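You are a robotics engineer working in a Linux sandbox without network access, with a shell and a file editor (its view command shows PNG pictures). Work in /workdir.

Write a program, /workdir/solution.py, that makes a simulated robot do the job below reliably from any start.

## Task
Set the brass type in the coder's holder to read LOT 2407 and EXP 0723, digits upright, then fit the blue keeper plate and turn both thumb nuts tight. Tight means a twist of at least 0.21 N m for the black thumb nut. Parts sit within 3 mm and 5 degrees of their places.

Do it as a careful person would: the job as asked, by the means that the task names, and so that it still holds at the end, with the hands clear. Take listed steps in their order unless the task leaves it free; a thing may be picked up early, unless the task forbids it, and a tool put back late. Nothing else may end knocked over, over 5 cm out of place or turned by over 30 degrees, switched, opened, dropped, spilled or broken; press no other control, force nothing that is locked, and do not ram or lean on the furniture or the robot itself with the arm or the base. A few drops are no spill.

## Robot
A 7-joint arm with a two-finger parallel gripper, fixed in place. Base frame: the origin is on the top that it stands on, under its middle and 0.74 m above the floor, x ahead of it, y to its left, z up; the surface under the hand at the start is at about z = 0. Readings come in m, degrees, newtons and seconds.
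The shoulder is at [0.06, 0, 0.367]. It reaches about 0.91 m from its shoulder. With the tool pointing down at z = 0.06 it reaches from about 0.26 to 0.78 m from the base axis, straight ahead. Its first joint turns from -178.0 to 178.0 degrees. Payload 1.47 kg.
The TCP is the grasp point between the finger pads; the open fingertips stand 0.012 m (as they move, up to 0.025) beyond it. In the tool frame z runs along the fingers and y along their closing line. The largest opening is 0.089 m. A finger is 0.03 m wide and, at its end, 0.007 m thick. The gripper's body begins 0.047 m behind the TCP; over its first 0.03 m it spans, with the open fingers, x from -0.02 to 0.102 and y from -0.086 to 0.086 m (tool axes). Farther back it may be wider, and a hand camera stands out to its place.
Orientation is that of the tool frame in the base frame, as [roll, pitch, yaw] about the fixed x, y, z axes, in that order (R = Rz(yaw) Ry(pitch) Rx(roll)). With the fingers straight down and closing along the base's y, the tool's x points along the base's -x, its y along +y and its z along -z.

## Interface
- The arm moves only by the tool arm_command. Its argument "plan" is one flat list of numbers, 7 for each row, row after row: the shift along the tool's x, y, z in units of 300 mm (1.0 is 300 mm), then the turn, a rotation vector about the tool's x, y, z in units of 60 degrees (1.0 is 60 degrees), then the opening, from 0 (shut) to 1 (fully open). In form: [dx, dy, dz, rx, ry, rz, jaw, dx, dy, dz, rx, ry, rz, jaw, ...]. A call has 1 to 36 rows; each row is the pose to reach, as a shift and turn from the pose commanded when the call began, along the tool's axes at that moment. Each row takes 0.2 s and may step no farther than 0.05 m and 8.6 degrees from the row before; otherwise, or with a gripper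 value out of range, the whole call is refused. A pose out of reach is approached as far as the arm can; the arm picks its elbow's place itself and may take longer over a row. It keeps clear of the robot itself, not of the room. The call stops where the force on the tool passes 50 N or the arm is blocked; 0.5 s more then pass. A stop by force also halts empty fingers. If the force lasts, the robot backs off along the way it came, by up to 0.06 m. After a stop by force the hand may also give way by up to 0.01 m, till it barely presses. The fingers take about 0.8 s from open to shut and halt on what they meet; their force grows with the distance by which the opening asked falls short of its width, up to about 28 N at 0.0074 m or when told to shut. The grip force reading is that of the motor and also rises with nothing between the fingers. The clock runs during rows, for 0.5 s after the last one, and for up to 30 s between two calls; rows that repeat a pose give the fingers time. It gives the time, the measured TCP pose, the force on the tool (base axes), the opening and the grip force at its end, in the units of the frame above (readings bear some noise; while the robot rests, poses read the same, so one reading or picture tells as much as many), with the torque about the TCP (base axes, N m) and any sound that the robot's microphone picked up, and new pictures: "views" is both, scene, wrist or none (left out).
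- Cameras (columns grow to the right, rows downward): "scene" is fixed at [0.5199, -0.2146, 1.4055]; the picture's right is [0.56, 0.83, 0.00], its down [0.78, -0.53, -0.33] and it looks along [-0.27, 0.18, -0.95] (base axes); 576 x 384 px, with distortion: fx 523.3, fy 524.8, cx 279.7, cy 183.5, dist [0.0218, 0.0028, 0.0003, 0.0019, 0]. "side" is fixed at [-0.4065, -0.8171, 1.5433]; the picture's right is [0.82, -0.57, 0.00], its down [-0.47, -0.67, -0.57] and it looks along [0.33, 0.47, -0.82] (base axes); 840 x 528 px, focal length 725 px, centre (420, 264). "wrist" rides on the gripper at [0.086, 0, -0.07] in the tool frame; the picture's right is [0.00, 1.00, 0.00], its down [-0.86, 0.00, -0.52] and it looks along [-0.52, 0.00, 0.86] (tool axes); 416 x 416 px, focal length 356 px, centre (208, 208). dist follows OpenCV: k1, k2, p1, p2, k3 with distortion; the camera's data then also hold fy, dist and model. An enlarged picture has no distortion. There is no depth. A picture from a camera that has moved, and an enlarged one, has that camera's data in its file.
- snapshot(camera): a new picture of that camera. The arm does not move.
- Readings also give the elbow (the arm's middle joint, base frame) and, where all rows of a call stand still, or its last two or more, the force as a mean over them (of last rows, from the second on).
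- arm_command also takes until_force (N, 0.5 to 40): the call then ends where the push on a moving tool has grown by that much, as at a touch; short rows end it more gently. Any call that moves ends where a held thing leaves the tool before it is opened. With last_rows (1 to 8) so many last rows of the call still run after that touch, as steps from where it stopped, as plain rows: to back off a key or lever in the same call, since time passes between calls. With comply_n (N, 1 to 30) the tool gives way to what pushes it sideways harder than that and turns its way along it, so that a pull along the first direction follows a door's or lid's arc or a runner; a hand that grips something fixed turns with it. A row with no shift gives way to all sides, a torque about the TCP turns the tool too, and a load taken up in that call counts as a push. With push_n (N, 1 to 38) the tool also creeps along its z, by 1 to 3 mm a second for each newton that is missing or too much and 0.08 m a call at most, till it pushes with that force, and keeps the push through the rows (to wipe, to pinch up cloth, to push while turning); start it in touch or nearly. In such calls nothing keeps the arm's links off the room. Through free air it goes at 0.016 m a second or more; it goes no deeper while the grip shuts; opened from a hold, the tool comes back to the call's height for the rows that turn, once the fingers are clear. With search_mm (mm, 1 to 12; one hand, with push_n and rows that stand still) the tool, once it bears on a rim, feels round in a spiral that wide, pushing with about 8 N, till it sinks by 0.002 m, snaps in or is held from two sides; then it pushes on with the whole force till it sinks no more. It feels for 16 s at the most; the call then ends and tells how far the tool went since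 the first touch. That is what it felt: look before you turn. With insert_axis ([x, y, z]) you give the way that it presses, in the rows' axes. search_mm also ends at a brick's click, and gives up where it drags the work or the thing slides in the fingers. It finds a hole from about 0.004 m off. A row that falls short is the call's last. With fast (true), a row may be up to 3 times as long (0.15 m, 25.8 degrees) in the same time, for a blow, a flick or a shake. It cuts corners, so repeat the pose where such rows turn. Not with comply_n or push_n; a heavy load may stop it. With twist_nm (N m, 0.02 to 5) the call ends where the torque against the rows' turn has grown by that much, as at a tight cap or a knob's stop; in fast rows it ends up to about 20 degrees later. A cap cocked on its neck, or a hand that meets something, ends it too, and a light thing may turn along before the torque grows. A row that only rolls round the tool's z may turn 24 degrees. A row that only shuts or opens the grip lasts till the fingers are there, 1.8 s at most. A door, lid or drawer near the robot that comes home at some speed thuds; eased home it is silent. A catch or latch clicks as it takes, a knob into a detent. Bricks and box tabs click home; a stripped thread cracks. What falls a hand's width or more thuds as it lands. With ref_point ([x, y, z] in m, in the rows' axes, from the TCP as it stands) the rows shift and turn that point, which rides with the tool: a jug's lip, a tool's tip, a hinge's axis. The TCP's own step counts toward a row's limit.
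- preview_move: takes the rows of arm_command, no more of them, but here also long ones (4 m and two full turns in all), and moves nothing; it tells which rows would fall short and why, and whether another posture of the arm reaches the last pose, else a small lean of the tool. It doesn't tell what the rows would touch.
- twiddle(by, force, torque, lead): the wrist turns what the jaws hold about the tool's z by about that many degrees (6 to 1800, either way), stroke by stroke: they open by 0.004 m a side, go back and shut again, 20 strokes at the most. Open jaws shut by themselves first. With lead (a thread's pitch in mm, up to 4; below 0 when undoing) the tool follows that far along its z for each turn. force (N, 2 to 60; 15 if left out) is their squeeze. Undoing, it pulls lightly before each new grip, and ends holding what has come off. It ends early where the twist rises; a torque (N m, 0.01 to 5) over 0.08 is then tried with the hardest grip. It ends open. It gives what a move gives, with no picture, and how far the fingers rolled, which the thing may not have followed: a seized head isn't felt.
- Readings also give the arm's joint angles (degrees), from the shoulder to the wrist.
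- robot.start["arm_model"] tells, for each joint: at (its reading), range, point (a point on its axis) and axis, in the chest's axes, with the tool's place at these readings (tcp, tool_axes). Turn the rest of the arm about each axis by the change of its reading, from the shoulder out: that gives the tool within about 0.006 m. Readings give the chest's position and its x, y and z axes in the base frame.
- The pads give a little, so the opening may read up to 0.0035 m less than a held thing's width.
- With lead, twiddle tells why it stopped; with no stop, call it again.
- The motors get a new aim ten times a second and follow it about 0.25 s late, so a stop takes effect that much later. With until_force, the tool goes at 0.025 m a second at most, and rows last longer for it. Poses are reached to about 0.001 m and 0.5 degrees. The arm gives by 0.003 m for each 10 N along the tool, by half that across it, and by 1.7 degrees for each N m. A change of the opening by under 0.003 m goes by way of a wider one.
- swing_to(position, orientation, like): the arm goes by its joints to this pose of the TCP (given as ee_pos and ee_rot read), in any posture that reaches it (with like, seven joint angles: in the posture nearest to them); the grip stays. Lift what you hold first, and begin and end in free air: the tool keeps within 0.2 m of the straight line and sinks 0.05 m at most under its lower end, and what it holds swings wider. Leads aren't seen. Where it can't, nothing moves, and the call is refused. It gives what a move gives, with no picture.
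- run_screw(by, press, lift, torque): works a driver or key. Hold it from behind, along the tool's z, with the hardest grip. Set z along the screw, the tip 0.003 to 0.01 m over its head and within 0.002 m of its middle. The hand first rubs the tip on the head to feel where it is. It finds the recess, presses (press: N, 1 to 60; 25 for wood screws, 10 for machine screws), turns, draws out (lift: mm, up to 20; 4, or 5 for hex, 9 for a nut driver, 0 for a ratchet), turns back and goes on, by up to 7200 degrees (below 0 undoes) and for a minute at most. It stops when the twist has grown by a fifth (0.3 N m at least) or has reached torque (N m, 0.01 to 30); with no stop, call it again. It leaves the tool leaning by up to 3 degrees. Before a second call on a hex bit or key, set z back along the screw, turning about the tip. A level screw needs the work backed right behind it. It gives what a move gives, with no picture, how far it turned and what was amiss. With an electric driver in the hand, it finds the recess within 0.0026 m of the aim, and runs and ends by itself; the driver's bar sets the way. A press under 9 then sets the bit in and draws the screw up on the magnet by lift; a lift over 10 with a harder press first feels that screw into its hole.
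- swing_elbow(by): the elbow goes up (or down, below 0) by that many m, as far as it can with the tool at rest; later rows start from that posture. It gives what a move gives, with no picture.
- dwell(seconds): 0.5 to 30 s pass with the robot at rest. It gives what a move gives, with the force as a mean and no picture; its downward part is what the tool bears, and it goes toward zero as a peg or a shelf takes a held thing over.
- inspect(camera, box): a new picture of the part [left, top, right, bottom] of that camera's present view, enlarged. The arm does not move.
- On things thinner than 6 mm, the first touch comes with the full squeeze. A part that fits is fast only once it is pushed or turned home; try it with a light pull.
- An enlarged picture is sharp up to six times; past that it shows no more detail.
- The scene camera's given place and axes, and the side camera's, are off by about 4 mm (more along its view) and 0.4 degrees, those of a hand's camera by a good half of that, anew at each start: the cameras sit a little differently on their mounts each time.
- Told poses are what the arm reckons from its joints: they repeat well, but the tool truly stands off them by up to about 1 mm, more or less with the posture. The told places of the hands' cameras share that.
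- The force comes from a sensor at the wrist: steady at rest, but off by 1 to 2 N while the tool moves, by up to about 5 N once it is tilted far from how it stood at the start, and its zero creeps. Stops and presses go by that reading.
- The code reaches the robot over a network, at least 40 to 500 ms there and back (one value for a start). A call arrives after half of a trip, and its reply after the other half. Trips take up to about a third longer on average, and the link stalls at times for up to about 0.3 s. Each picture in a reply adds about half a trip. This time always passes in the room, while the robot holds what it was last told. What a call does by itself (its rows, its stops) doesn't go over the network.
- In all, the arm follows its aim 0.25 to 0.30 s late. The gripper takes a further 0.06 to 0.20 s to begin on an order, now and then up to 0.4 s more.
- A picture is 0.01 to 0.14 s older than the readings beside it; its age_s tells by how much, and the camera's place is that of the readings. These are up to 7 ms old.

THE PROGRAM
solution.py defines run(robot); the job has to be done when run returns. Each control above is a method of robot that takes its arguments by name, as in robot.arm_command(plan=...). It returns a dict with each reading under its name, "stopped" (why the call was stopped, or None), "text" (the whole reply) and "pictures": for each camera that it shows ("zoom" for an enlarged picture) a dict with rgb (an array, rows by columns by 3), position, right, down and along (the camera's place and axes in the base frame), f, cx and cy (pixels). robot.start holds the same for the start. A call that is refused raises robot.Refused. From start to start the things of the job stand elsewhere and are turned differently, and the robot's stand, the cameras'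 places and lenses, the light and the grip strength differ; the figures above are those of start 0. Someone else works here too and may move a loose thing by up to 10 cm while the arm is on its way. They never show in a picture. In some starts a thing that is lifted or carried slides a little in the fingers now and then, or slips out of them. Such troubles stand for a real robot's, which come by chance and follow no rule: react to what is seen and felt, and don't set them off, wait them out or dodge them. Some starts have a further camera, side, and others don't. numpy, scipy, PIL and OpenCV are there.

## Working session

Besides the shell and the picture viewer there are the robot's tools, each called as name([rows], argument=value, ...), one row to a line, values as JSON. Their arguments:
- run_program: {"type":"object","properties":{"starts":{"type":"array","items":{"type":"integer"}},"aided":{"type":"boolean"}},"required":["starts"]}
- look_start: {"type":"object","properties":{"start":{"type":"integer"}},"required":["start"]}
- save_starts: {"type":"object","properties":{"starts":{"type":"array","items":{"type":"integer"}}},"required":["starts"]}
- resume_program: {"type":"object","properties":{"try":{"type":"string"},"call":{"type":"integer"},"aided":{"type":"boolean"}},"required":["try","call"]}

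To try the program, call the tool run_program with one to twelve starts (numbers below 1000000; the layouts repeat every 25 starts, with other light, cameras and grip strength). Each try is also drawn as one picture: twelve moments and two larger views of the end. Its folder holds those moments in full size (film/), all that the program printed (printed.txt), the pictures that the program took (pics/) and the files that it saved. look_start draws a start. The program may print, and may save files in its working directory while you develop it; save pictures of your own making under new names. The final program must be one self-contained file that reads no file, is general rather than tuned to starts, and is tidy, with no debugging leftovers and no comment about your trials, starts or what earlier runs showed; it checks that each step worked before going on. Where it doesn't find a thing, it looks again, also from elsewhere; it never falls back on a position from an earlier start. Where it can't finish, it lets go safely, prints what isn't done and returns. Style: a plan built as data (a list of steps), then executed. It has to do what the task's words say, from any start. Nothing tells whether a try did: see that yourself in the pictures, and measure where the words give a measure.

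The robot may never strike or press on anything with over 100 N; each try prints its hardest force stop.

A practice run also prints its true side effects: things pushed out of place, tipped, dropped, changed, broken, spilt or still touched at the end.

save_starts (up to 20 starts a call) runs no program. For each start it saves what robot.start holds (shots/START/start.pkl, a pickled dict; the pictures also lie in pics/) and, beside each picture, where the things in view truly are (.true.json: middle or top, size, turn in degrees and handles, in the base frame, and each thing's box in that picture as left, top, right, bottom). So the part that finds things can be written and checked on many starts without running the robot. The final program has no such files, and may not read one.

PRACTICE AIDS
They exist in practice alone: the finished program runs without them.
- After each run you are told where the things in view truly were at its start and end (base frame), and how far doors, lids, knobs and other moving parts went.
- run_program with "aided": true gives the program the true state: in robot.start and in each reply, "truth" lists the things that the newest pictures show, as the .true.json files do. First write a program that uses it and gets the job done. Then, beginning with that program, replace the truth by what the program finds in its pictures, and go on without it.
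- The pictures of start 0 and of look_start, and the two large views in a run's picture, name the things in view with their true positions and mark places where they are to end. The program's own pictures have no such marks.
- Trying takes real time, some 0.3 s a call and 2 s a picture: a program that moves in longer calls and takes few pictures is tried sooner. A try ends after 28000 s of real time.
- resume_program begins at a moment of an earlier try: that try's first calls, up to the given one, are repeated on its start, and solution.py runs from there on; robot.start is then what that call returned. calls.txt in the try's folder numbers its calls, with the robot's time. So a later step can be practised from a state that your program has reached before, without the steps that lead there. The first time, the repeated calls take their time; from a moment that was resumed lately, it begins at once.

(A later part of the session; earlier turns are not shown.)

```bash
cd /workdir && ls && wc -l src/*.py && cat dev/build.sh
```

```text
dev
k0.py
mont.py
pics
runs
shots
solution.py
src
start0
tile.py
   17 src/a_head.py
  136 src/b_geom.py
  111 src/c_kin.py
   84 src/d_things.py
  171 src/e_picture.py
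   75 src/f_patterns.py
  150 src/g_small.py
   81 src/h_arm.py
  250 src/i_cell.py
  241 src/j_eyes.py
  270 src/k_job.py
 1586 total
cd /workdir; cat src/*.py > solution.py; for f in "$@"; do cat dev/$f.py >> solution.py; done; python3 -W ignore -c "exec(open('solution.py').read())" && wc -l solution.py
```

```bash
cd /workdir && cat src/a_head.py src/b_geom.py src/c_kin.py src/d_things.py
```

```text
"""Set the type in the carton coder, fit the keeper plate and tighten both thumb nuts.

Everything is found with the wrist camera. Lengths are in metres, angles in degrees,
and poses are 4 x 4 matrices in the base frame.
"""
import contextlib
import copy
import itertools
from collections import namedtuple
from functools import cached_property

import cv2
import numpy as np
from scipy import ndimage
from scipy.optimize import least_squares
from scipy.spatial.transform import Rotation


# ------------------------------------------------------------------ geometry

UP = np.array([0.0, 0.0, 1.0])


def pose(position=(0, 0, 0), rotation=np.eye(3)):
    result = np.eye(4)
    result[:3, :3], result[:3, 3] = rotation, position
    return result


def turn(axis, degrees):
    return pose(rotation=Rotation.from_euler(axis, degrees, degrees=True).as_matrix())


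def shift(x=0.0, y=0.0, z=0.0):
    return pose((x, y, z))


def flat(x, y, z, yaw):
    return shift(x, y, z) @ turn("z", yaw)


def nudge(values):
    """A pose from a shift and a rotation vector in radians."""
    return pose(values[:3], Rotation.from_rotvec(values[3:6]).as_matrix())


def inverse(frame):
    return np.linalg.inv(frame)


def apply(frame, points):
    return np.asarray(points) @ frame[:3, :3].T + frame[:3, 3]


def unit(vectors):
    return vectors / np.maximum(np.linalg.norm(vectors, axis=-1, keepdims=True), 1e-12)


def yaw_of(frame):
    return np.degrees(np.arctan2(frame[1, 0], frame[0, 0]))


def lean_of(frame):
    return np.degrees(np.arccos(np.clip(frame[2, 2], -1, 1)))


def wrap(degrees):
    return (degrees + 180) % 360 - 180


def apart(a, b):
    """Level distance between two poses."""
    return np.linalg.norm(a[:2, 3] - b[:2, 3])


def difference(a, b):
    """Distance and angle between two poses."""
    step = inverse(a) @ b
    return np.linalg.norm(step[:3, 3]), np.degrees(Rotation.from_matrix(step[:3, :3]).magnitude())


def nudge_toward(frame, other, length):
    """A pose shifted by a length toward another."""
    return pose(length * unit(other[:3, 3] - frame[:3, 3])) @ frame


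def box(x, y, z, frame=np.eye(4)):
    """A box from its spans in a frame: its pose, with the half sizes in the last row."""
    spans = np.array([x, y, z], float)
    result = frame @ pose(spans.mean(1))
    result[3, :3] = np.abs(spans[:, 1] - spans[:, 0]) / 2
    return result


def moved(frame, boxes):
    result = np.array(boxes, float)
    result[..., :3, :] = frame[:3, :3] @ result[..., :3, :]
    result[..., :3, 3] += frame[:3, 3]
    return result


def post(radius, z, x=0.0, y=0.0):
    """An upright cylinder, as four crossed boxes."""
    return [box((-0.96 * radius, 0.96 * radius), (-0.4 * radius, 0.4 * radius), z, flat(x, y, 0, yaw))
            for yaw in (0, 45, 90, 135)]


def corners(boxes):
    signs = np.array(list(itertools.product((-1, 1), repeat=3)))
    local = signs * boxes[..., None, 3, :3]
    return local @ np.swapaxes(boxes[..., :3, :3], -1, -2) + boxes[..., None, :3, 3]


def point_gaps(points, boxes):
    """Distance of every point from every box."""
    local = np.einsum("pbi,bij->pbj", points[:, None] - boxes[:, :3, 3], boxes[:, :3, :3])
    return np.linalg.norm(np.maximum(np.abs(local) - boxes[:, 3, :3], 0), axis=-1)


def box_gaps(first, second, enough=0.05):
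    """The gap from each of the first boxes to the second set, by separating axes; below 0 they overlap."""
    result = np.full(len(first), enough)
    reach = np.linalg.norm(first[:, 3, :3], axis=1)
    i, j = np.nonzero(point_gaps(first[:, :3, 3], second) - reach[:, None] < enough)
    a, b = first[i], second[j]
    along_a, along_b = np.swapaxes(a[:, :3, :3], 1, 2), np.swapaxes(b[:, :3, :3], 1, 2)
    crossed = np.cross(along_a[:, :, None], along_b[:, None]).reshape(-1, 9, 3)
    axes = unit(np.concatenate([along_a, along_b, crossed], axis=1))
    gaps = np.abs(np.einsum("nki,ni->nk", axes, a[:, :3, 3] - b[:, :3, 3]))
    for part in (a, b):
        gaps -= np.einsum("nkj,nj->nk", np.abs(axes @ part[:, :3, :3]), part[:, 3, :3])
    gaps[np.linalg.norm(axes, axis=2) < 0.5] = -np.inf
    np.minimum.at(result, i, gaps.max(1))
    return result


def box_gap(first, second, enough=0.05):
    return box_gaps(first, second, enough).min()


def ray_depths(origin, rays, boxes):
    """How far each ray goes, in its own lengths, till it meets one of the boxes."""
    start = np.einsum("bi,bij->bj", origin - boxes[:, :3, 3], boxes[:, :3, :3])[:, None]
    slowness = 1 / (rays @ boxes[:, :3, :3] + 1e-12)
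    middle, spread = -start * slowness, boxes[:, None, 3, :3] * np.abs(slowness)
    enter, leave = (middle - spread).max(2), (middle + spread).min(2)
    return np.where((enter < leave) & (enter > 0), enter, np.inf).min(0, initial=np.inf)


def grown(boxes, by):
    result = np.array(boxes, float)
    result[..., 3, :3] += by
    return result

# ------------------------------------------------------------------ the robot's shape

FULL_OPENING = 0.089
FINGER_HALF_WIDTH = 0.015
STAND = np.array([box((-0.142, 0.142), (-0.137, 0.217), (0.068, 0.101)),
                  box((-0.135, -0.07), (0.135, 0.2), (0.1, 1.4))] + post(0.117, (0.0, 0.07)))
COLUMN = np.array(post(0.065, (0.1, 0.42), x=0.06))


def fingertip(opening):
    """How far the fingertips stand beyond the TCP; the fingers swing on 55 mm links."""
    return np.sqrt(0.055 ** 2 - (opening / 2 - 0.009) ** 2) - 0.0301


def hand_boxes(opening):
    """The gripper and its camera in the tool frame; the first two boxes are the fingertips."""
    tip, half, wide = fingertip(opening), opening / 2, FINGER_HALF_WIDTH
    sides = [((-wide, wide), (half, half + 0.0068), (tip - 0.018, tip)),
             ((-wide, wide), (half, half + 0.012), (tip - 0.04, tip - 0.018)),
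             ((-0.017, 0.017), (half, half + 0.024), (tip - 0.055, tip - 0.037)),
             ((-0.017, 0.017), (0.0, 0.053 + 0.38 * opening), (-0.1, tip - 0.054))]
    fingers = [box(x, np.multiply(y, side), z) for x, y, z in sides for side in (-1, 1)]
    return np.array(fingers + [box((-0.024, 0.024), (-0.052, 0.052), (-0.09, -0.05)),
                               box((-0.04, 0.04), (-0.058, 0.058), (-0.175, -0.085)),
                               box((-0.058, -0.03), (-0.02, 0.02), (-0.125, -0.082)),
                               box((0.03, 0.1), (-0.006, 0.006), (-0.125, -0.08)),
                               box((0.072, 0.11), (-0.015, 0.015), (-0.102, -0.06))])


class Kinematics:
    """The arm's joints, from the model that the robot gives at the start."""

    def __init__(self, start):
        model, chest = start["arm_model"], np.array(start["chest position"])
        self.points = np.array(model["point"]) + chest
        self.axes = unit(np.array(model["axis"]))
        self.given = np.array(model["at"])
        self.low, self.high = np.array(model["range"]).T
        self.tool = pose(np.array(model["tcp"]) + chest,
                         Rotation.from_matrix(np.array(model["tool_axes"]).T).as_matrix())
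        self.crosses = np.cross(np.eye(3)[None], self.axes[:, None])
        self.hub, self.shoulder = self.points[0, :2], self.points[1]

    def forward(self, joints):
        """Tool poses, joint points and joint axes for rows of joint angles."""
        angles = np.radians(np.atleast_2d(joints) - self.given)[..., None, None]
        frame = np.tile(np.eye(4), (len(angles), 1, 1))
        step, points, axes = frame.copy(), [], []
        for i, cross in enumerate(self.crosses):
            points.append(frame[:, :3, :3] @ self.points[i] + frame[:, :3, 3])
            axes.append(frame[:, :3, :3] @ self.axes[i])
            step[:, :3, :3] = np.eye(3) + np.sin(angles[:, i]) * cross + (1 - np.cos(angles[:, i])) * (cross @ cross)
            step[:, :3, 3] = self.points[i] - step[:, :3, :3] @ self.points[i]
            frame = frame @ step
        return frame @ self.tool, np.stack(points, 1), np.stack(axes, 1)

    def solve(self, targets, seeds, rounds=15, stiff=None):
        """Joint angles for the targets near the seeds, and which of them are good.

        stiff names, for each seed, a joint that is to move as little as it can.
        """
        joints = np.array(seeds, float)
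        give = np.ones_like(joints)
        if stiff is not None:
            give[np.arange(len(joints)), stiff] = 0.002
        for _ in range(rounds):
            tools, points, axes = self.forward(joints)
            twist = Rotation.from_matrix(targets[..., :3, :3] @ np.swapaxes(tools[:, :3, :3], 1, 2)).as_rotvec()
            error = np.hstack([targets[..., :3, 3] - tools[:, :3, 3], 0.3 * twist])
            slopes = np.concatenate([np.cross(axes, tools[:, None, :3, 3] - points), 0.3 * axes], axis=2)
            eased = slopes * give[..., None]
            normal = np.swapaxes(slopes, 1, 2) @ eased + (2e-5 + 0.05 * (error ** 2).sum(1))[:, None, None] * np.eye(6)
            step = (eased @ np.linalg.solve(normal, error[..., None]))[..., 0]
            joints += np.degrees(step / np.maximum(1, np.abs(step).max(1, keepdims=True) / 0.4))
            joints[:, 1::2] = np.clip(joints[:, 1::2], [self.low[1] + 4, 32, self.low[5] + 8], self.high[1::2] - 5)
        joints[:, ::2] = wrap(joints[:, ::2])
        inside = (joints[:, ::2] > self.low[::2] + 5) & (joints[:, ::2] < self.high[::2] - 5)
        return joints, (np.linalg.norm(error, axis=1) < 3e-4) & inside.all(1)

    def postures(self, targets):
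        """For each target, the postures with the elbow up that reach it, the plainest first.

        Close to its own base the arm can only work with the wrist turned aside or over.
        """
        targets = np.asarray(targets)
        shapes = [(2, [0, 15, swivel, 120, 0, 40, 0]) for swivel in (0, 20, -20)]
        shapes += [(4, [0, 20, -side * swivel, 150, -side * wrist, -15, 0])
                   for swivel, wrist in ((40, 140), (20, 110)) for side in (1, -1)]
        stiff, seeds = (np.array(part * len(targets)) for part in zip(*shapes))
        seeds, goals = seeds.astype(float), np.repeat(targets, len(shapes), axis=0)
        wrists = goals[:, :2, 3] - 0.2 * goals[:, :2, 2] - self.hub
        seeds[:, 0] = np.degrees(np.arctan2(wrists[:, 1], wrists[:, 0])) - 0.7 * seeds[:, 2]
        roll = np.swapaxes(self.forward(seeds)[0][:, :3, :3], 1, 2) @ goals[:, :3, :3]
        seeds[:, 6] = np.degrees(np.arctan2(roll[:, 1, 0] - roll[:, 0, 1], roll[:, 0, 0] + roll[:, 1, 1]))
        joints, good = self.solve(goals, seeds, 25, stiff)
        good &= (np.abs(joints[:, 0]) < 135) & (np.abs(joints[:, 2]) < 115) & (joints[:, 1] > -40)
        good &= (stiff == 2) | (np.linalg.norm(wrists, axis=1) < 0.3)
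        return [group[ok] for group, ok in zip(joints.reshape(len(targets), -1, 7), good.reshape(len(targets), -1))]

    def balls(self, joints):
        """Tool poses, and balls (middles, radii) round the elbow, the forearm and the wrist."""
        tools, points, axes = self.forward(joints)
        elbow, wrist, across, hand = points[:, 3], points[:, 5], axes[:, 5], tools[:, :3, 2]
        flange = tools[:, :3, 3] - 0.15 * hand
        middles = [points[:, 2] - 0.13 * axes[:, 2], points[:, 2], elbow, wrist - 0.27 * axes[:, 4],
                   wrist - 0.18 * axes[:, 4] - 0.02 * across, wrist - 0.08 * axes[:, 4] - 0.065 * across, wrist - 0.05 * across,
                   wrist, flange - 0.1 * hand, flange - 0.05 * hand]
        radii = np.array([0.07, 0.085, 0.115, 0.085, 0.065, 0.06, 0.06, 0.06, 0.06, 0.052])
        return tools, np.stack(middles, 1), radii


# ------------------------------------------------------------------ the things of the job
# Each thing's frame lies in the middle of its underside, with x along the text.

WORK_RADIUS = 1.05
BLOCK_TOP, POCKET_FLOOR, POCKET_PITCH, ROW_OFFSET = 0.030, 0.014, 0.018, 0.024
STUD_OFFSET, STUD_TOP, THREAD_PITCH_MM = 0.072, 0.0445, 1.25
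TYPE_HEIGHT, PLATE_THICKNESS, NUT_HEIGHT = 0.036, 0.006, 0.020
SHEET = turn("x", 63)
POCKETS = [shift((place - 1.5) * POCKET_PITCH, side * ROW_OFFSET, POCKET_FLOOR)
           for side in (1, -1) for place in range(4)]
BENCH = np.array([box((-2, 2), (-2, 2), (-0.5, 0))])

SHAPES = {
    "type": [box((-0.007, 0.007), (-0.01, 0.01), (0, 0.016)),
             box((-0.007, 0.007), (-0.007, 0.007), (0.016, TYPE_HEIGHT))],
    "nut": post(0.015, (0.006, NUT_HEIGHT)) + post(0.009, (0, 0.006)),
    "plate": [box((-0.088, 0.088), (-0.04, 0.04), (0, PLATE_THICKNESS)),
              box((-0.024, 0.024), (-0.006, 0.006), (PLATE_THICKNESS, 0.04))],
    "holder": [box((-0.14, 0.14), (-0.065, 0.065), (0, 0.006)), box((-0.09, 0.09), (-0.042, 0.042), (0, BLOCK_TOP))]
    + [box((-0.004, 0.004), (-0.004, 0.004), (0, STUD_TOP), shift(x)) for x in (-STUD_OFFSET, STUD_OFFSET)]
    + [box((-0.006, 0.006), (-0.006, 0.006), (0, 0.012), shift(x, y)) for x in (-0.13, 0.13) for y in (-0.055, 0.055)],
    "tray": [box((-0.108, 0.108), (-0.088, 0.088), (0, 0.004))]
    + [box((-0.108, 0.108), (0.081, 0.088), (0, 0.014), turn("z", yaw)) for yaw in (0, 180)]
    + [box((0.101, 0.108), (-0.088, 0.088), (0, 0.014), turn("z", yaw)) for yaw in (0, 180)],
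    "leaflet": [box((-0.213, 0.213), (0, 0.313), (-0.12, 0.002), SHEET)],
    "wall": [box((-2, 2), (0.385, 0.7), (0, 2))],
    "clutter": [box((-0.022, 0.022), (-0.022, 0.022), (0, TYPE_HEIGHT))],
}
BASE_BOXES = {"holder": 2, "tray": 1, "plate": 1}
RESTS = {"type": [np.eye(4), turn("y", 90), turn("x", 96)], "nut": [np.eye(4), turn("x", 180), turn("y", 90)]}
SAME_WAYS = {"type": [np.eye(4)], "plate": [np.eye(4), turn("z", 180)],
             "nut": [turn("z", yaw) for yaw in range(0, 360, 20)]}


class Thing:
    def __init__(self, kind, frame, digit=None):
        self.kind, self.frame, self.digit = kind, frame, digit
        self.placed = False

    @property
    def boxes(self):
        return moved(self.frame, SHAPES[self.kind])

    @property
    def ways(self):
        """The poses in which the thing would lie just as it does."""
        return [self.frame @ way for way in SAME_WAYS[self.kind]]

    @property
    def middle(self):
        return corners(self.boxes).mean((0, 1))


Grasp = namedtuple("Grasp", "tool width final cost")


def grasps(kind, faces, acrosses, depths, final_tilts):
    """Ways to pinch a thing, best first. Only those marked final may put it into its place.

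    Each pair of faces is given by its yaw, its distance, its spans and the height to aim at.
    """
    result = []
    sides = (0, 180) if len(SAME_WAYS[kind]) == 1 else (0,)
    for (yaw, width, x, z, height), side, tilt, across, depth in itertools.product(
            faces, sides, range(-140, 141, 10), acrosses, depths):
        face = turn("z", yaw + side)
        tool = face @ shift(z=height) @ turn("x", 180) @ turn("y", tilt) @ shift(-across, 0, depth - fingertip(width))
        points = [(a, 0, b) for a in np.linspace(*x, 9) for b in np.linspace(*z, 9)]
        local = apply(inverse(tool) @ face, points)
        covered = np.mean((np.abs(local[:, 0]) < FINGER_HALF_WIDTH) & (local[:, 2] < fingertip(width)))
        final = yaw == 0 and final_tilts[0] <= tilt <= final_tilts[1]
        if covered >= 0.4 and box_gap(moved(tool, hand_boxes(width + 0.003)), np.array(SHAPES[kind])) > 0.001:
            result.append(Grasp(tool, width, final, abs(tilt) / 40 + (tilt < 0) / 4 + abs(yaw) / 200 - covered))
    return sorted(result, key=lambda grasp: grasp.cost)


GRASPS = {
    "type": grasps("type", [(yaw, 0.014, (-0.007, 0.007), (0.018, 0.036), 0.028) for yaw in (0, 90)],
                   (-0.0075, 0, 0.0075), (0.007, 0.004, 0.001), (-10, 30)),
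    "plate": grasps("plate", [(0, 0.012, (-0.015, 0.015), (0.02, 0.04), 0.03),
                              (90, 0.048, (-0.006, 0.006), (0.02, 0.04), 0.03)], (0,), (0.007, 0.003, 0.0), (-20, 40)),
    "nut": grasps("nut", [(0, 0.03, (-0.003, 0.003), (0.007, 0.019), 0.013)], (0,), (0.005, 0.002, 0.0), (0, 0)),
}
```

```bash
cd /workdir; cat src/e_picture.py src/f_patterns.py
```

```text
# ------------------------------------------------------------------ pictures

class Picture:
    """A picture of the wrist camera, with the boxes that stood in its way."""

    def __init__(self, data, tool, mount, screens):
        self.rgb = data["rgb"].astype(np.float32)
        self.focal, self.middle = data["f"], np.array([data["cx"], data["cy"]])
        self.size = np.array(self.rgb.shape[1::-1])
        self.tool, self.mount, self.screens = tool, mount, screens

    @property
    def frame(self):
        return self.tool @ self.mount

    @property
    def eye(self):
        return self.frame[:3, 3]

    @cached_property
    def grey(self):
        return self.rgb.mean(2)

    @cached_property
    def pale(self):
        """High on paper and low on brass, however brightly that shines."""
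        return self.rgb[..., 2] - self.rgb[..., 0]

    @cached_property
    def blue(self):
        red, _, blue = cv2.split(self.rgb)
        return (blue - red) / (blue + red + 20)

    @cached_property
    def red(self):
        red, green, blue = cv2.split(cv2.GaussianBlur(self.rgb, (0, 0), 0.8))
        return (red - green - np.maximum(green - blue, 0)) / (red + 15)

    @cached_property
    def clear(self):
        """Which pixels nothing hides."""
        pixels = 4 * np.indices(self.size[::-1] // 4)[::-1].reshape(2, -1).T + 2
        free = np.isinf(ray_depths(self.eye, self.rays(pixels), grown(self.screens, 0.003)))
        free = ndimage.binary_erosion(free.reshape(self.size[::-1] // 4), border_value=1)
        return cv2.resize(free.astype(np.uint8), tuple(self.size), interpolation=cv2.INTER_NEAREST) > 0

    def behind(self, boxes):
        """The same picture with further boxes in its way."""
        result = copy.copy(self)
        result.screens = np.concatenate([self.screens, boxes])
        vars(result).pop("clear", None)
        return result

    def project(self, points):
        local = apply(inverse(self.frame), points)
        return self.middle + self.focal * local[..., :2] / np.maximum(local[..., 2:], 1e-3)

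    def rays(self, pixels):
        slopes = (pixels - self.middle) / self.focal
        return np.concatenate([slopes, np.ones_like(slopes[..., :1])], axis=-1) @ self.frame[:3, :3].T

    def on_plane(self, pixels, point, normal=UP):
        rays = self.rays(np.asarray(pixels, float))
        return self.eye + rays * ((point - self.eye) @ normal / (rays @ normal))[..., None]

    def scale(self, point):
        """Pixels per metre at a point."""
        return self.focal / ((point - self.eye) @ self.frame[:3, 2])

    def shows(self, points, border=0.0, also=()):
        points = np.atleast_2d(points)
        pixels = self.project(points)
        screens = np.concatenate([self.screens, np.reshape(also, (-1, 4, 4))])
        inside = ((pixels > border) & (pixels < self.size - border)).all(1)
        return inside & (ray_depths(self.eye, points - self.eye, screens) > 0.995)


def sample(image, pixels):
    """Values of an image at rows of pixels; outside it they are not numbers."""
    places = np.clip(pixels - 0.5, -9, 9999).astype(np.float32)
    return np.vstack([cv2.remap(image, places[i:i + 30000], None, cv2.INTER_LINEAR, borderValue=np.nan)
                      for i in range(0, len(places), 30000)])


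def blurred(image, sigma):
    return cv2.GaussianBlur(image, (0, 0), sigma)


def likeness(rows, wanted):
    """Correlation of each row with the wanted values, and the share of the row that is known."""
    known = np.isfinite(rows)
    count = known.sum(1) + 1e-9
    rows = np.where(known, rows, 0)
    mean, wanted_mean = rows.sum(1) / count, known @ wanted / count
    spread = ((rows ** 2).sum(1) / count - mean ** 2) * (known @ wanted ** 2 / count - wanted_mean ** 2)
    return (rows @ wanted / count - mean * wanted_mean) / np.sqrt(np.maximum(spread, 1e-9)), count / len(wanted)


def blobs(mask):
    """The pixels of each connected patch of a mask."""
    labels, _ = ndimage.label(mask, np.ones((3, 3)))
    return [np.stack(where[::-1], 1) + 0.5 for where in ndimage.value_indices(labels, ignore_value=0).values()]


# ------------------------------------------------------------------ fitting edges

def rectangle(x, y, z, width, length, rise, count=6):
    """Edge points with their normals; the picture rises outward (1) or inward (-1) there."""
    spread = np.linspace(-0.36, 0.36, count)
    return np.array([row for side in (-1, 1) for t in spread for row in
                     ((x + side * width / 2, y + t * length, z, side * rise, 0, 0),
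                      (x + t * width, y + side * length / 2, z, 0, side * rise, 0))])


def circle(x, y, z, radius, rise, count=24):
    return np.array([(x + radius * np.cos(a), y + radius * np.sin(a), z, rise * np.cos(a), rise * np.sin(a), 0)
                     for a in np.linspace(0, 2 * np.pi, count, endpoint=False)])


def trace(picture, image, edges, frame, reach, hiding):
    """Where the edges show: which of them were found, their pixels and the ways across them."""
    points, normals = apply(frame, edges[:, :3]), edges[:, 3:] @ frame[:3, :3].T
    pixels = picture.project(points)
    across = unit(picture.project(points + 1e-4 * np.cross(normals, frame[:3, 2])) - pixels)[:, ::-1] * (1, -1)
    span = ((picture.project(points + reach * normals) - pixels) * across).sum(1)
    step = across * (np.sign(span) * np.maximum(np.abs(span), 2.5) / 12)[:, None]
    profile = sample(image, pixels[:, None] + np.arange(-16, 17)[:, None] * step[:, None])
    slope = ndimage.gaussian_filter1d(profile, 1.0, axis=1, order=1)[:, 3:-3]
    seen = np.isfinite(slope).all(1) & picture.shows(points, also=hiding)
    slope = np.nan_to_num(slope)
    peak = np.clip(slope.argmax(1), 1, 25)
    before, top, after = (slope[np.arange(len(peak)), peak + k] for k in (-1, 0, 1))
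    offset = peak - 13 + np.clip(0.5 * (before - after) / (before - 2 * top + after - 1e-9), -1, 1)
    found = seen & (top >= np.maximum(before, after)) & (top > 0)
    if found.any():
        found &= top > 0.2 * np.median(top[found])
    return found, pixels + offset[:, None] * step, across, seen


def fit_edges(pictures, feature, edges, frame, leeway, reaches, hiding=(), mount_leeway=()):
    """The pose that lays the edges on the pictures, and the share of them that agree with it.

    leeway is the doubt about the first guess, along and about its axes. With mount_leeway
    the camera's place on the hand is fitted too.
    """
    images = [blurred(getattr(picture, feature), 0.8) for picture in pictures]
    mounts = [picture.mount for picture in pictures]
    doubt = np.concatenate([leeway, mount_leeway]).reshape(-1, 6) * np.repeat([1, np.pi / 180], 3)

    def placed(values):
        steps = values.reshape(-1, 6) * doubt
        if len(steps) > 1:
            for picture, mount in zip(pictures, mounts):
                picture.mount = mount @ nudge(steps[1])
        return frame @ nudge(steps[0])

    def misses(values):
        points = apply(placed(values), edges[:, :3])
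        return np.concatenate([((picture.project(points) - pixels) * across).sum(1)[found]
                               for picture, (found, pixels, across, _) in zip(pictures, traces)])

    values = np.zeros(doubt.size)
    for reach in reaches:
        current = placed(values)
        traces = [trace(picture, image, edges, current, reach, hiding) for picture, image in zip(pictures, images)]
        slack = max(0.7, 0.25 * reach * max(picture.scale(current[:3, 3]) for picture in pictures))
        weight = slack * np.sqrt(30 / len(edges))
        values = least_squares(lambda v: np.append(weight * np.arcsinh(misses(v) / slack), v), values, max_nfev=15).x
    agreeing = (np.abs(misses(values)) < 1.5 * slack).sum()
    return placed(values), agreeing / max(sum(seen.sum() for *_, seen in traces), len(edges) / 4)

# ------------------------------------------------------------------ finding the large things

Pattern = namedtuple("Pattern", "feature points values anchor yaws")


def pattern(feature, area, ground, patches, anchor, yaws, frame):
    """Points spread evenly over an area, each with the value of the last patch that covers it."""
    count = 610
    spread = np.stack([(np.arange(count) * 377 % count + 0.5) / count, (np.arange(count) + 0.5) / count], 1)
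    low, high = np.array(area).T
    points = low + spread * (high - low)
    values = np.full(count, float(ground))
    for x, y, value in patches:
        values[(points[:, 0] > x[0]) & (points[:, 0] < x[1]) & (points[:, 1] > y[0]) & (points[:, 1] < y[1])] = value
    order = np.random.default_rng(0).permutation(count)
    points = apply(frame, np.pad(points, ((0, 0), (0, 1))))
    return Pattern(feature, points[order], values[order], apply(frame, (*anchor, 0)), np.arange(0, yaws, 10))


HOLDER_PATTERN = pattern("grey", ((-0.1, 0.1), (-0.05, 0.05)), 1.0,
                         [((-0.09, 0.09), (-0.042, 0.042), 0.65), ((-0.035, 0.035), (0.0135, 0.0345), 0.15),
                          ((-0.035, 0.035), (-0.0345, -0.0135), 0.15)], (0, ROW_OFFSET), 360, shift(z=BLOCK_TOP))
PLATE_PATTERN = pattern("blue", ((-0.1, 0.1), (-0.052, 0.052)), 0.0,
                        [((-0.088, 0.088), (-0.04, 0.04), 1.0), ((-0.035, 0.035), (0.0165, 0.0315), 0.3),
                         ((-0.035, 0.035), (-0.0315, -0.0165), 0.3)], (0, 0), 180, shift(z=PLATE_THICKNESS))
TRAY_PATTERN = pattern("blue", ((-0.13, 0.13), (-0.11, 0.11)), 0.0,
                       [((-0.1075, 0.1075), (-0.0875, 0.0875), 1.0)], (0, 0), 180, shift(z=0.012))
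LEAFLET_PATTERN = pattern("blue", ((-0.12, 0.205), (0.02, 0.24)), 0.0,
                          [((0.055, 0.195), (0.034, 0.1), 0.25), ((0.081, 0.168), (0.047, 0.089), 1.0),
                           ((-0.064, -0.024), (0.072, 0.101), 0.8), ((-0.024, 0.014), (0.064, 0.094), 0.8),
                           ((0.124, 0.174), (0.2, 0.221), 1.0)], (0.125, 0.068), 360, SHEET)


def dark_mask(picture):
    return (picture.grey < 0.45 * np.median(picture.grey[picture.clear])) & picture.clear


def blue_mask(picture):
    return (picture.blue > np.percentile(picture.blue[picture.clear], 25) + 0.2) & picture.clear


def pattern_scores(picture, image, shape, places, count):
    """How well the pattern matches with its anchor at each place (x, y, yaw)."""
    x, y, z = (shape.points[:count] - shape.anchor * (1, 1, 0)).T
    cos, sin = np.cos(np.radians(places[:, 2:])), np.sin(np.radians(places[:, 2:]))
    points = np.stack(np.broadcast_arrays(places[:, :1] + cos * x - sin * y, places[:, 1:2] + sin * x + cos * y, z), -1)
    match, share = likeness(sample(image, picture.project(points)), shape.values[:count])
    return np.where(share > 0.55, match * share ** 0.25, -1)


def locate(pictures, shape, level=0.0, plausible=lambda frame: True):
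    """The best place of a pattern in the pictures: how well it matches, its pose, and the picture."""
    shape = shape._replace(points=shape.points + level * UP, anchor=shape.anchor + level * UP)
    steps = np.array(list(itertools.product((-1, 0, 1), repeat=3))) * (0.004, 0.004, 3.0)
    best = (-1.0, None, None)
    for picture in pictures:
        mask = dark_mask(picture) if shape.feature == "grey" else blue_mask(picture)
        spots = picture.on_plane(np.argwhere(mask)[:, ::-1] + 0.5, shape.anchor)[:, :2]
        spots = np.unique(np.round(spots[np.linalg.norm(spots, axis=1) < WORK_RADIUS] / 0.01), axis=0) * 0.01
        if not len(spots):
            continue
        feature = getattr(picture, shape.feature)
        rough, sharp = (np.where(picture.clear, blurred(feature, s), np.nan).astype(np.float32) for s in (2.0, 0.8))
        places = np.column_stack([np.repeat(spots, len(shape.yaws), 0), np.tile(shape.yaws, len(spots))])
        scores = pattern_scores(picture, rough, shape, places, 60)
        places = places[np.argsort(-scores)[:400]]
        for place in places[np.argsort(-pattern_scores(picture, rough, shape, places, None))[:4]]:
            for size in (1, 1, 1, 0.5, 0.5, 0.5, 0.25, 0.25, 0.12):
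                scores = pattern_scores(picture, sharp, shape, place + size * steps, None)
                place = place + size * steps[scores.argmax()]
            frame = flat(*place[:2], level, place[2]) @ shift(*-shape.anchor[:2])
            if scores.max() > best[0] and plausible(frame):
                best = (scores.max(), frame, picture)
    return best
```

```bash
cd /workdir && cat src/g_small.py src/h_arm.py
```

```text
# ------------------------------------------------------------------ reading and measuring

FONT = """
    ......... ......... ......... ......... ......... ...+..... ......... ......... ......... .........
    ..+###+.. ....##... ..+###+.. ..####+.. ...####.. .+#####.. ..+###+.. .+#####.. ..+###+.. ...+##...
    ..#####.. ..+###... ..#####.. .+#####.. ...####.. .+#####.. ..#####.. .+#####+. ..#####.. ..#####..
    .+##.##.. ..+###... .+##.##+. .+##.##.. ...####.. .+#+..... .+##.##+. ....+##.. .+##.##.. ..##+##+.
    .+#+.##+. ....##... .+##.##+. ..+..##.. ..+#+##.. .+##++... .+#+.+#+. ....+##.. .+#+.##.. .+##.+#+.
    .+#+.##+. ....##... .+#+.##+. ....+##.. ..##+##.. .+#####.. .+#+..... ....##+.. .+##.##.. .+##.+#+.
    .+#+.##+. ....##... .....##.. ....##+.. ..#+.##.. .+##+##.. .+####+.. ....##... ..#####.. .+##.##+.
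    .+#+.##+. ....##... ....+##.. ....###.. ..#+.##.. ..++.##+. .+#####.. ...+##... ..#####.. ..#####+.
    .+#+.##+. ....##... ...+##... .....##.. .+#..##.. .....##+. .+##.##+. ...##+... .+##.##+. ..+####+.
    .+#+.##+. ....##... ...##+... .+#+.##+. .##++##.. .+#+.##+. .+#+.##+. ...##.... .+#+.##+. .....+#+.
    .+##.##+. ....##... ..+##.... .+#+.##.. .######+. .+#+.##+. .+#+.##+. ..+##.... .+#+.##+. .+#+.+#+.
    .+##+##.. ....##... ..##+.... .+##+##.. .+#####+. .+##+##.. .+##+##.. ..+##.... .+##+##+. .+##.##+.
    ..#####.. ....##... .+#####+. ..#####.. .....##.. .+#####.. ..#####.. ..##+.... ..#####.. ..#####..
    ...##+... ....##... .+#####+. ..+###... .....##.. ..+###... ...##+... ..##+.... ..+###... ..+###+..
    ......... ......... ......... ......... ......... ......... ......... ......... ......... .........
"""
GLYPHS = np.array([".+#".index(c) for c in "".join(FONT.split())], float).reshape(15, 10, 9).swapaxes(0, 1)
GLYPH_POINTS = np.array([((column - 4) * 0.0007, 0.00529 - row * 0.00062, 0)
                         for row in range(15) for column in range(9)])
LABEL_SIDE, BAR_OFFSET = 0.01208, 0.0049
LABEL_EDGES = np.vstack([rectangle(0, 0, 0, LABEL_SIDE, LABEL_SIDE, -1, 10),
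                         rectangle(0, -BAR_OFFSET, 0, 0.0087, 0.0012, 1, 4)[1::2]])
POCKET_EDGES = np.vstack([rectangle(*pocket[:2, 3], BLOCK_TOP, 0.0152, 0.0212, 1, 4) for pocket in POCKETS])
PLATE_EDGES = np.vstack([rectangle(0, 0, PLATE_THICKNESS, 0.176, 0.08, -1, 20)]
                        + [rectangle(0, y, PLATE_THICKNESS, 0.07, 0.0155, 1) for y in (-ROW_OFFSET, ROW_OFFSET)]
                        + [circle(x, 0, PLATE_THICKNESS, 0.00475, 1, 10) for x in (-STUD_OFFSET, STUD_OFFSET)])
NUT_HOLE_EDGES = circle(0, 0, NUT_HEIGHT, 0.00435, 1, 32)
NUT_RIM_EDGES = circle(0, 0, NUT_HEIGHT, 0.01375, 1, 64)


def digit_match(picture, label):
    """The digit that a label at this pose shows, and how well it matches."""
    grids = np.array([GLYPH_POINTS * size + (x, y, 0) for size in (0.95, 1.0)
                      for x, y in itertools.product((-0.00025, 0, 0.00025), repeat=2)])
    ink = -sample(picture.grey, picture.project(apply(label, grids))).astype(float)
    if np.isnan(ink).any():
        return None, -1.0
    matches = np.array([likeness(ink, glyph.ravel())[0].max() for glyph in GLYPHS])
    return str(matches.argmax()), matches.max()


def read_labels(picture, point, normals, leeway):
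    """Type whose top label shows, near a plane through the point: (digit, pose) for each.

    The red bar under a digit gives the label's place and its way up.
    """
    found = []
    for bar in blobs(picture.red > 0.2):
        guesses = []
        for normal in normals if len(bar) >= 10 else ():
            spread = picture.on_plane(bar, point, normal)
            middle = spread.mean(0)
            sizes, axes = np.linalg.svd(spread - middle, full_matrices=False)[1:]
            if 0.006 < sizes[0] * np.sqrt(12 / len(bar)) < 0.012 and sizes[1] < 0.45 * sizes[0]:
                guesses += [pose(middle, np.column_stack([along, np.cross(normal, along), normal])) @ shift(y=BAR_OFFSET)
                            for along in (axes[0], -axes[0])]
        for guess in sorted(guesses, key=lambda label: -digit_match(picture, label)[1])[:2]:
            label, share = fit_edges([picture], "pale", LABEL_EDGES, guess, leeway, (0.0008, 0.0005, 0.0003))
            digit, match = digit_match(picture, label)
            if share > 0.75 and match > 0.83:
                found.append((digit, label @ shift(z=-TYPE_HEIGHT)))
                break
    return found


def turned_away(picture, edges, frame):
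    """Which edges have the wall below them turned away from the camera."""
    outward = edges[:, 3:] @ frame[:3, :3].T
    return (unit(apply(frame, edges[:, :3]) - picture.eye) * outward).sum(1)


def fit_plate(picture, frame, leeway, reaches):
    """The plate's blue outline runs along its lower edge wherever a wall shows."""
    edges = PLATE_EDGES.copy()
    edges[turned_away(picture, edges, frame) > 0, 2] = 0
    return fit_edges([picture], "blue", edges, frame, leeway, reaches, moved(frame, grown(SHAPES["plate"][1:], 0.001)))


def fit_nut(picture, frame, leeway):
    """A nut's pose from its hole and the far side of its rim."""
    tries = [shift(x, y) for x, y in itertools.product(np.arange(-0.01, 0.0105, 0.001), repeat=2)]
    rings = np.vstack([circle(0, 0, NUT_HEIGHT, radius, 1, 12)[:, :3] for radius in (0.002, 0.0033, 0.0056, 0.008)])
    values = sample(blurred(picture.grey, 2), picture.project(np.array([apply(frame @ t, rings) for t in tries])))
    frame = frame @ tries[likeness(values, np.repeat([0.0, 1.0], 24))[0].argmax()]
    frame, _ = fit_edges([picture], "grey", NUT_HOLE_EDGES, frame, leeway, (0.0015, 0.0006))
    edges = np.vstack([NUT_HOLE_EDGES, NUT_RIM_EDGES[turned_away(picture, NUT_RIM_EDGES, frame) > 0.55]])
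    return fit_edges([picture], "grey", edges, frame, leeway, (0.001, 0.0005, 0.0003))


def brass_mask(picture):
    """Pixels that are warmer than their surroundings and than the bench."""
    blue = blurred(picture.blue, 0.8)
    width = int(0.03 * picture.scale(picture.on_plane(picture.size / 2, 0 * UP))) | 1
    around = cv2.morphologyEx(blue, cv2.MORPH_CLOSE, np.ones((width, width), np.uint8))
    return (blue < around - 0.1) & picture.clear


def spots(picture, kind):
    """Places in a picture where there may be a piece of type or a nut."""
    if kind == "type":
        mask = brass_mask(picture)
        warm = blurred(picture.blue, 0.6) < np.percentile(picture.blue[picture.clear], 20) - 0.05
        mask = ndimage.binary_propagation(mask & warm, mask=mask)
    else:
        mask = ndimage.binary_opening(dark_mask(picture) & ~blue_mask(picture), np.ones((3, 3)))
    least, most = (0.00003, 0.003) if kind == "type" else (0.00025, 0.002)
    places = [(picture.on_plane(blob.mean(0), 0.018 * UP), len(blob)) for blob in blobs(mask)]
    return [place for place, area in places if least < area / picture.scale(place) ** 2 < most]


def resting(kind, rest, place, level):
    """The pose of a thing that rests on a level, with its middle at a place (x, y, yaw)."""
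    points = corners(moved(rest, SHAPES[kind])).reshape(-1, 3)
    middle = (points.min(0) + points.max(0)) / 2
    return flat(*place[:2], level - points[:, 2].min(), place[2]) @ shift(*-middle[:2]) @ rest


def fit_outline(picture, kind, near, level):
    """How a piece of type or a nut lies, from its outline alone, and how well that fits."""
    mask = ndimage.binary_fill_holes(ndimage.binary_closing(brass_mask(picture), iterations=2)) \
        if kind == "type" else dark_mask(picture)
    centre, radius = picture.project(near), 0.03 * picture.scale(near)
    patches = [blob for blob in blobs(mask) if np.linalg.norm(blob.mean(0) - centre) < radius]
    if not patches:
        return None, 0.0
    centre = max(patches, key=len).mean(0)
    pixels = centre + radius * np.stack(np.meshgrid(*[np.linspace(-1, 1, 48)] * 2), -1).reshape(-1, 2)
    seen = np.nan_to_num(sample(blurred(mask.astype(np.float32), radius / 48), pixels[None])[0])
    rays = picture.rays(pixels)

    def overlap(rest, place):
        boxes = moved(resting(kind, rest, place, level), SHAPES[kind])
        body, bright = (boxes, boxes[:0]) if kind == "type" else (boxes[:4], boxes[4:])
        drawn = ray_depths(picture.eye, rays, body) < ray_depths(picture.eye, rays, bright)
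        return seen[drawn].sum() / np.maximum(seen, drawn).sum()

    start = picture.on_plane(centre, (level + 0.012) * UP)[:2]
    steps = np.vstack([np.zeros(3), np.eye(3), -np.eye(3)]) * (0.002, 0.002, 8)
    results = []
    for rest in RESTS[kind]:
        places = sorted((np.append(start, yaw) for yaw in range(0, 360, 20)), key=lambda p: -overlap(rest, p))
        for place in places[:3]:
            for size in (1, 1, 1, 0.5, 0.5, 0.5, 0.25, 0.25, 0.25):
                place = max(place + size * steps, key=lambda p: overlap(rest, p))
            results.append((resting(kind, rest, place, level), overlap(rest, place)))
    return max(results, key=lambda result: result[1])

# ------------------------------------------------------------------ moving the arm

class Setback(Exception):
    """Something did not work out; the step may be tried again."""


class Refusal(Setback):
    """The robot would not carry out a call."""


class Arm:
    """The robot's controls, in terms of poses, with its latest readings."""

    def __init__(self, robot):
        self.robot = robot
        self.model = Kinematics(robot.start)
        self.note(robot.start)
        self.opening = min(self.width, FULL_OPENING)
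        camera = robot.start["pictures"]["wrist"]
        axes = Rotation.from_matrix(np.column_stack([camera["right"], camera["down"], camera["along"]]))
        self.mount = inverse(self.tool) @ pose(camera["position"], axes.as_matrix())
        self.lens = Picture(camera, self.tool, self.mount, None)

    def note(self, reply):
        self.tool = pose(reply["ee_pos"], Rotation.from_euler("xyz", reply["ee_rot"], degrees=True).as_matrix())
        self.joints, self.width = np.array(reply["joint angles"]), reply["gripper_width"]
        return reply

    def call(self, control, **arguments):
        try:
            return self.note(getattr(self.robot, control)(**arguments))
        except self.robot.Refused as refusal:
            raise Refusal(f"{control} was refused: {refusal}") from refusal

    def rows(self, steps, **options):
        """Run rows given as poses in the tool's present axes."""
        plan = [[*step[:3, 3] / 0.3, *Rotation.from_matrix(step[:3, :3]).as_rotvec(degrees=True) / 60,
                 self.opening / FULL_OPENING] for step in steps]
        return self.call("arm_command", plan=np.ravel(plan).tolist(), **options)

    def slide(self, goal, stride=0.02, share=1.0, **options):
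        """Go straight toward a pose; tells whether nothing stopped the move."""
        step = inverse(self.tool) @ goal
        values = share * np.append(step[:3, 3], Rotation.from_matrix(step[:3, :3]).as_rotvec())
        count = np.ceil(max(np.linalg.norm(values[:3]) / stride, np.linalg.norm(values[3:]) / 0.12))
        count = int(np.clip(count, 1, 36))
        return not self.rows([nudge(values * (k + 1) / count) for k in range(count)], **options)["stopped"]

    def settle(self, goal, point, tolerance=0.00025):
        """Correct the pose till a point that rides with the tool stands right over its goal."""
        for _ in range(8):
            miss = apply(goal, point) - apply(self.tool, point)
            if np.linalg.norm(miss[:2]) < tolerance and abs(miss[2]) < 0.001 and difference(goal, self.tool)[1] < 0.5:
                return
            self.slide(goal, share=0.6)

    def swing(self, goal, joints):
        orientation = Rotation.from_matrix(goal[:3, :3]).as_euler("xyz", degrees=True)
        reply = self.call("swing_to", position=goal[:3, 3].tolist(), orientation=orientation.tolist(), like=joints.tolist())
        return not reply["stopped"]

    def grip(self, opening):
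        self.opening = min(opening, FULL_OPENING)
        self.rows([np.eye(4)])

    def shoot(self, screens, point=None, span=None):
        """A picture of the wrist camera, enlarged to about span round a point if one is given."""
        screens = np.concatenate([moved(self.tool, hand_boxes(self.width)[:9]), screens])
        if point is None:
            return Picture(self.robot.snapshot(camera="wrist")["pictures"]["wrist"], self.tool, self.mount, screens)
        view = self.view_from(self.tool)
        half = np.clip(span * view.scale(point) / 2, view.size.min() / 12, view.size.min() / 2)
        middle = np.clip(view.project(point), half, view.size - half)
        reply = self.robot.inspect(camera="wrist", box=np.round([*(middle - half), *(middle + half)]).astype(int).tolist())
        return Picture(reply["pictures"]["zoom"], self.tool, self.mount, screens)

    def view_from(self, tool, screens=BENCH):
        """The camera as it would stand at a pose of the tool."""
        self.lens.tool, self.lens.mount, self.lens.screens = tool, self.mount, screens
        return self.lens
```

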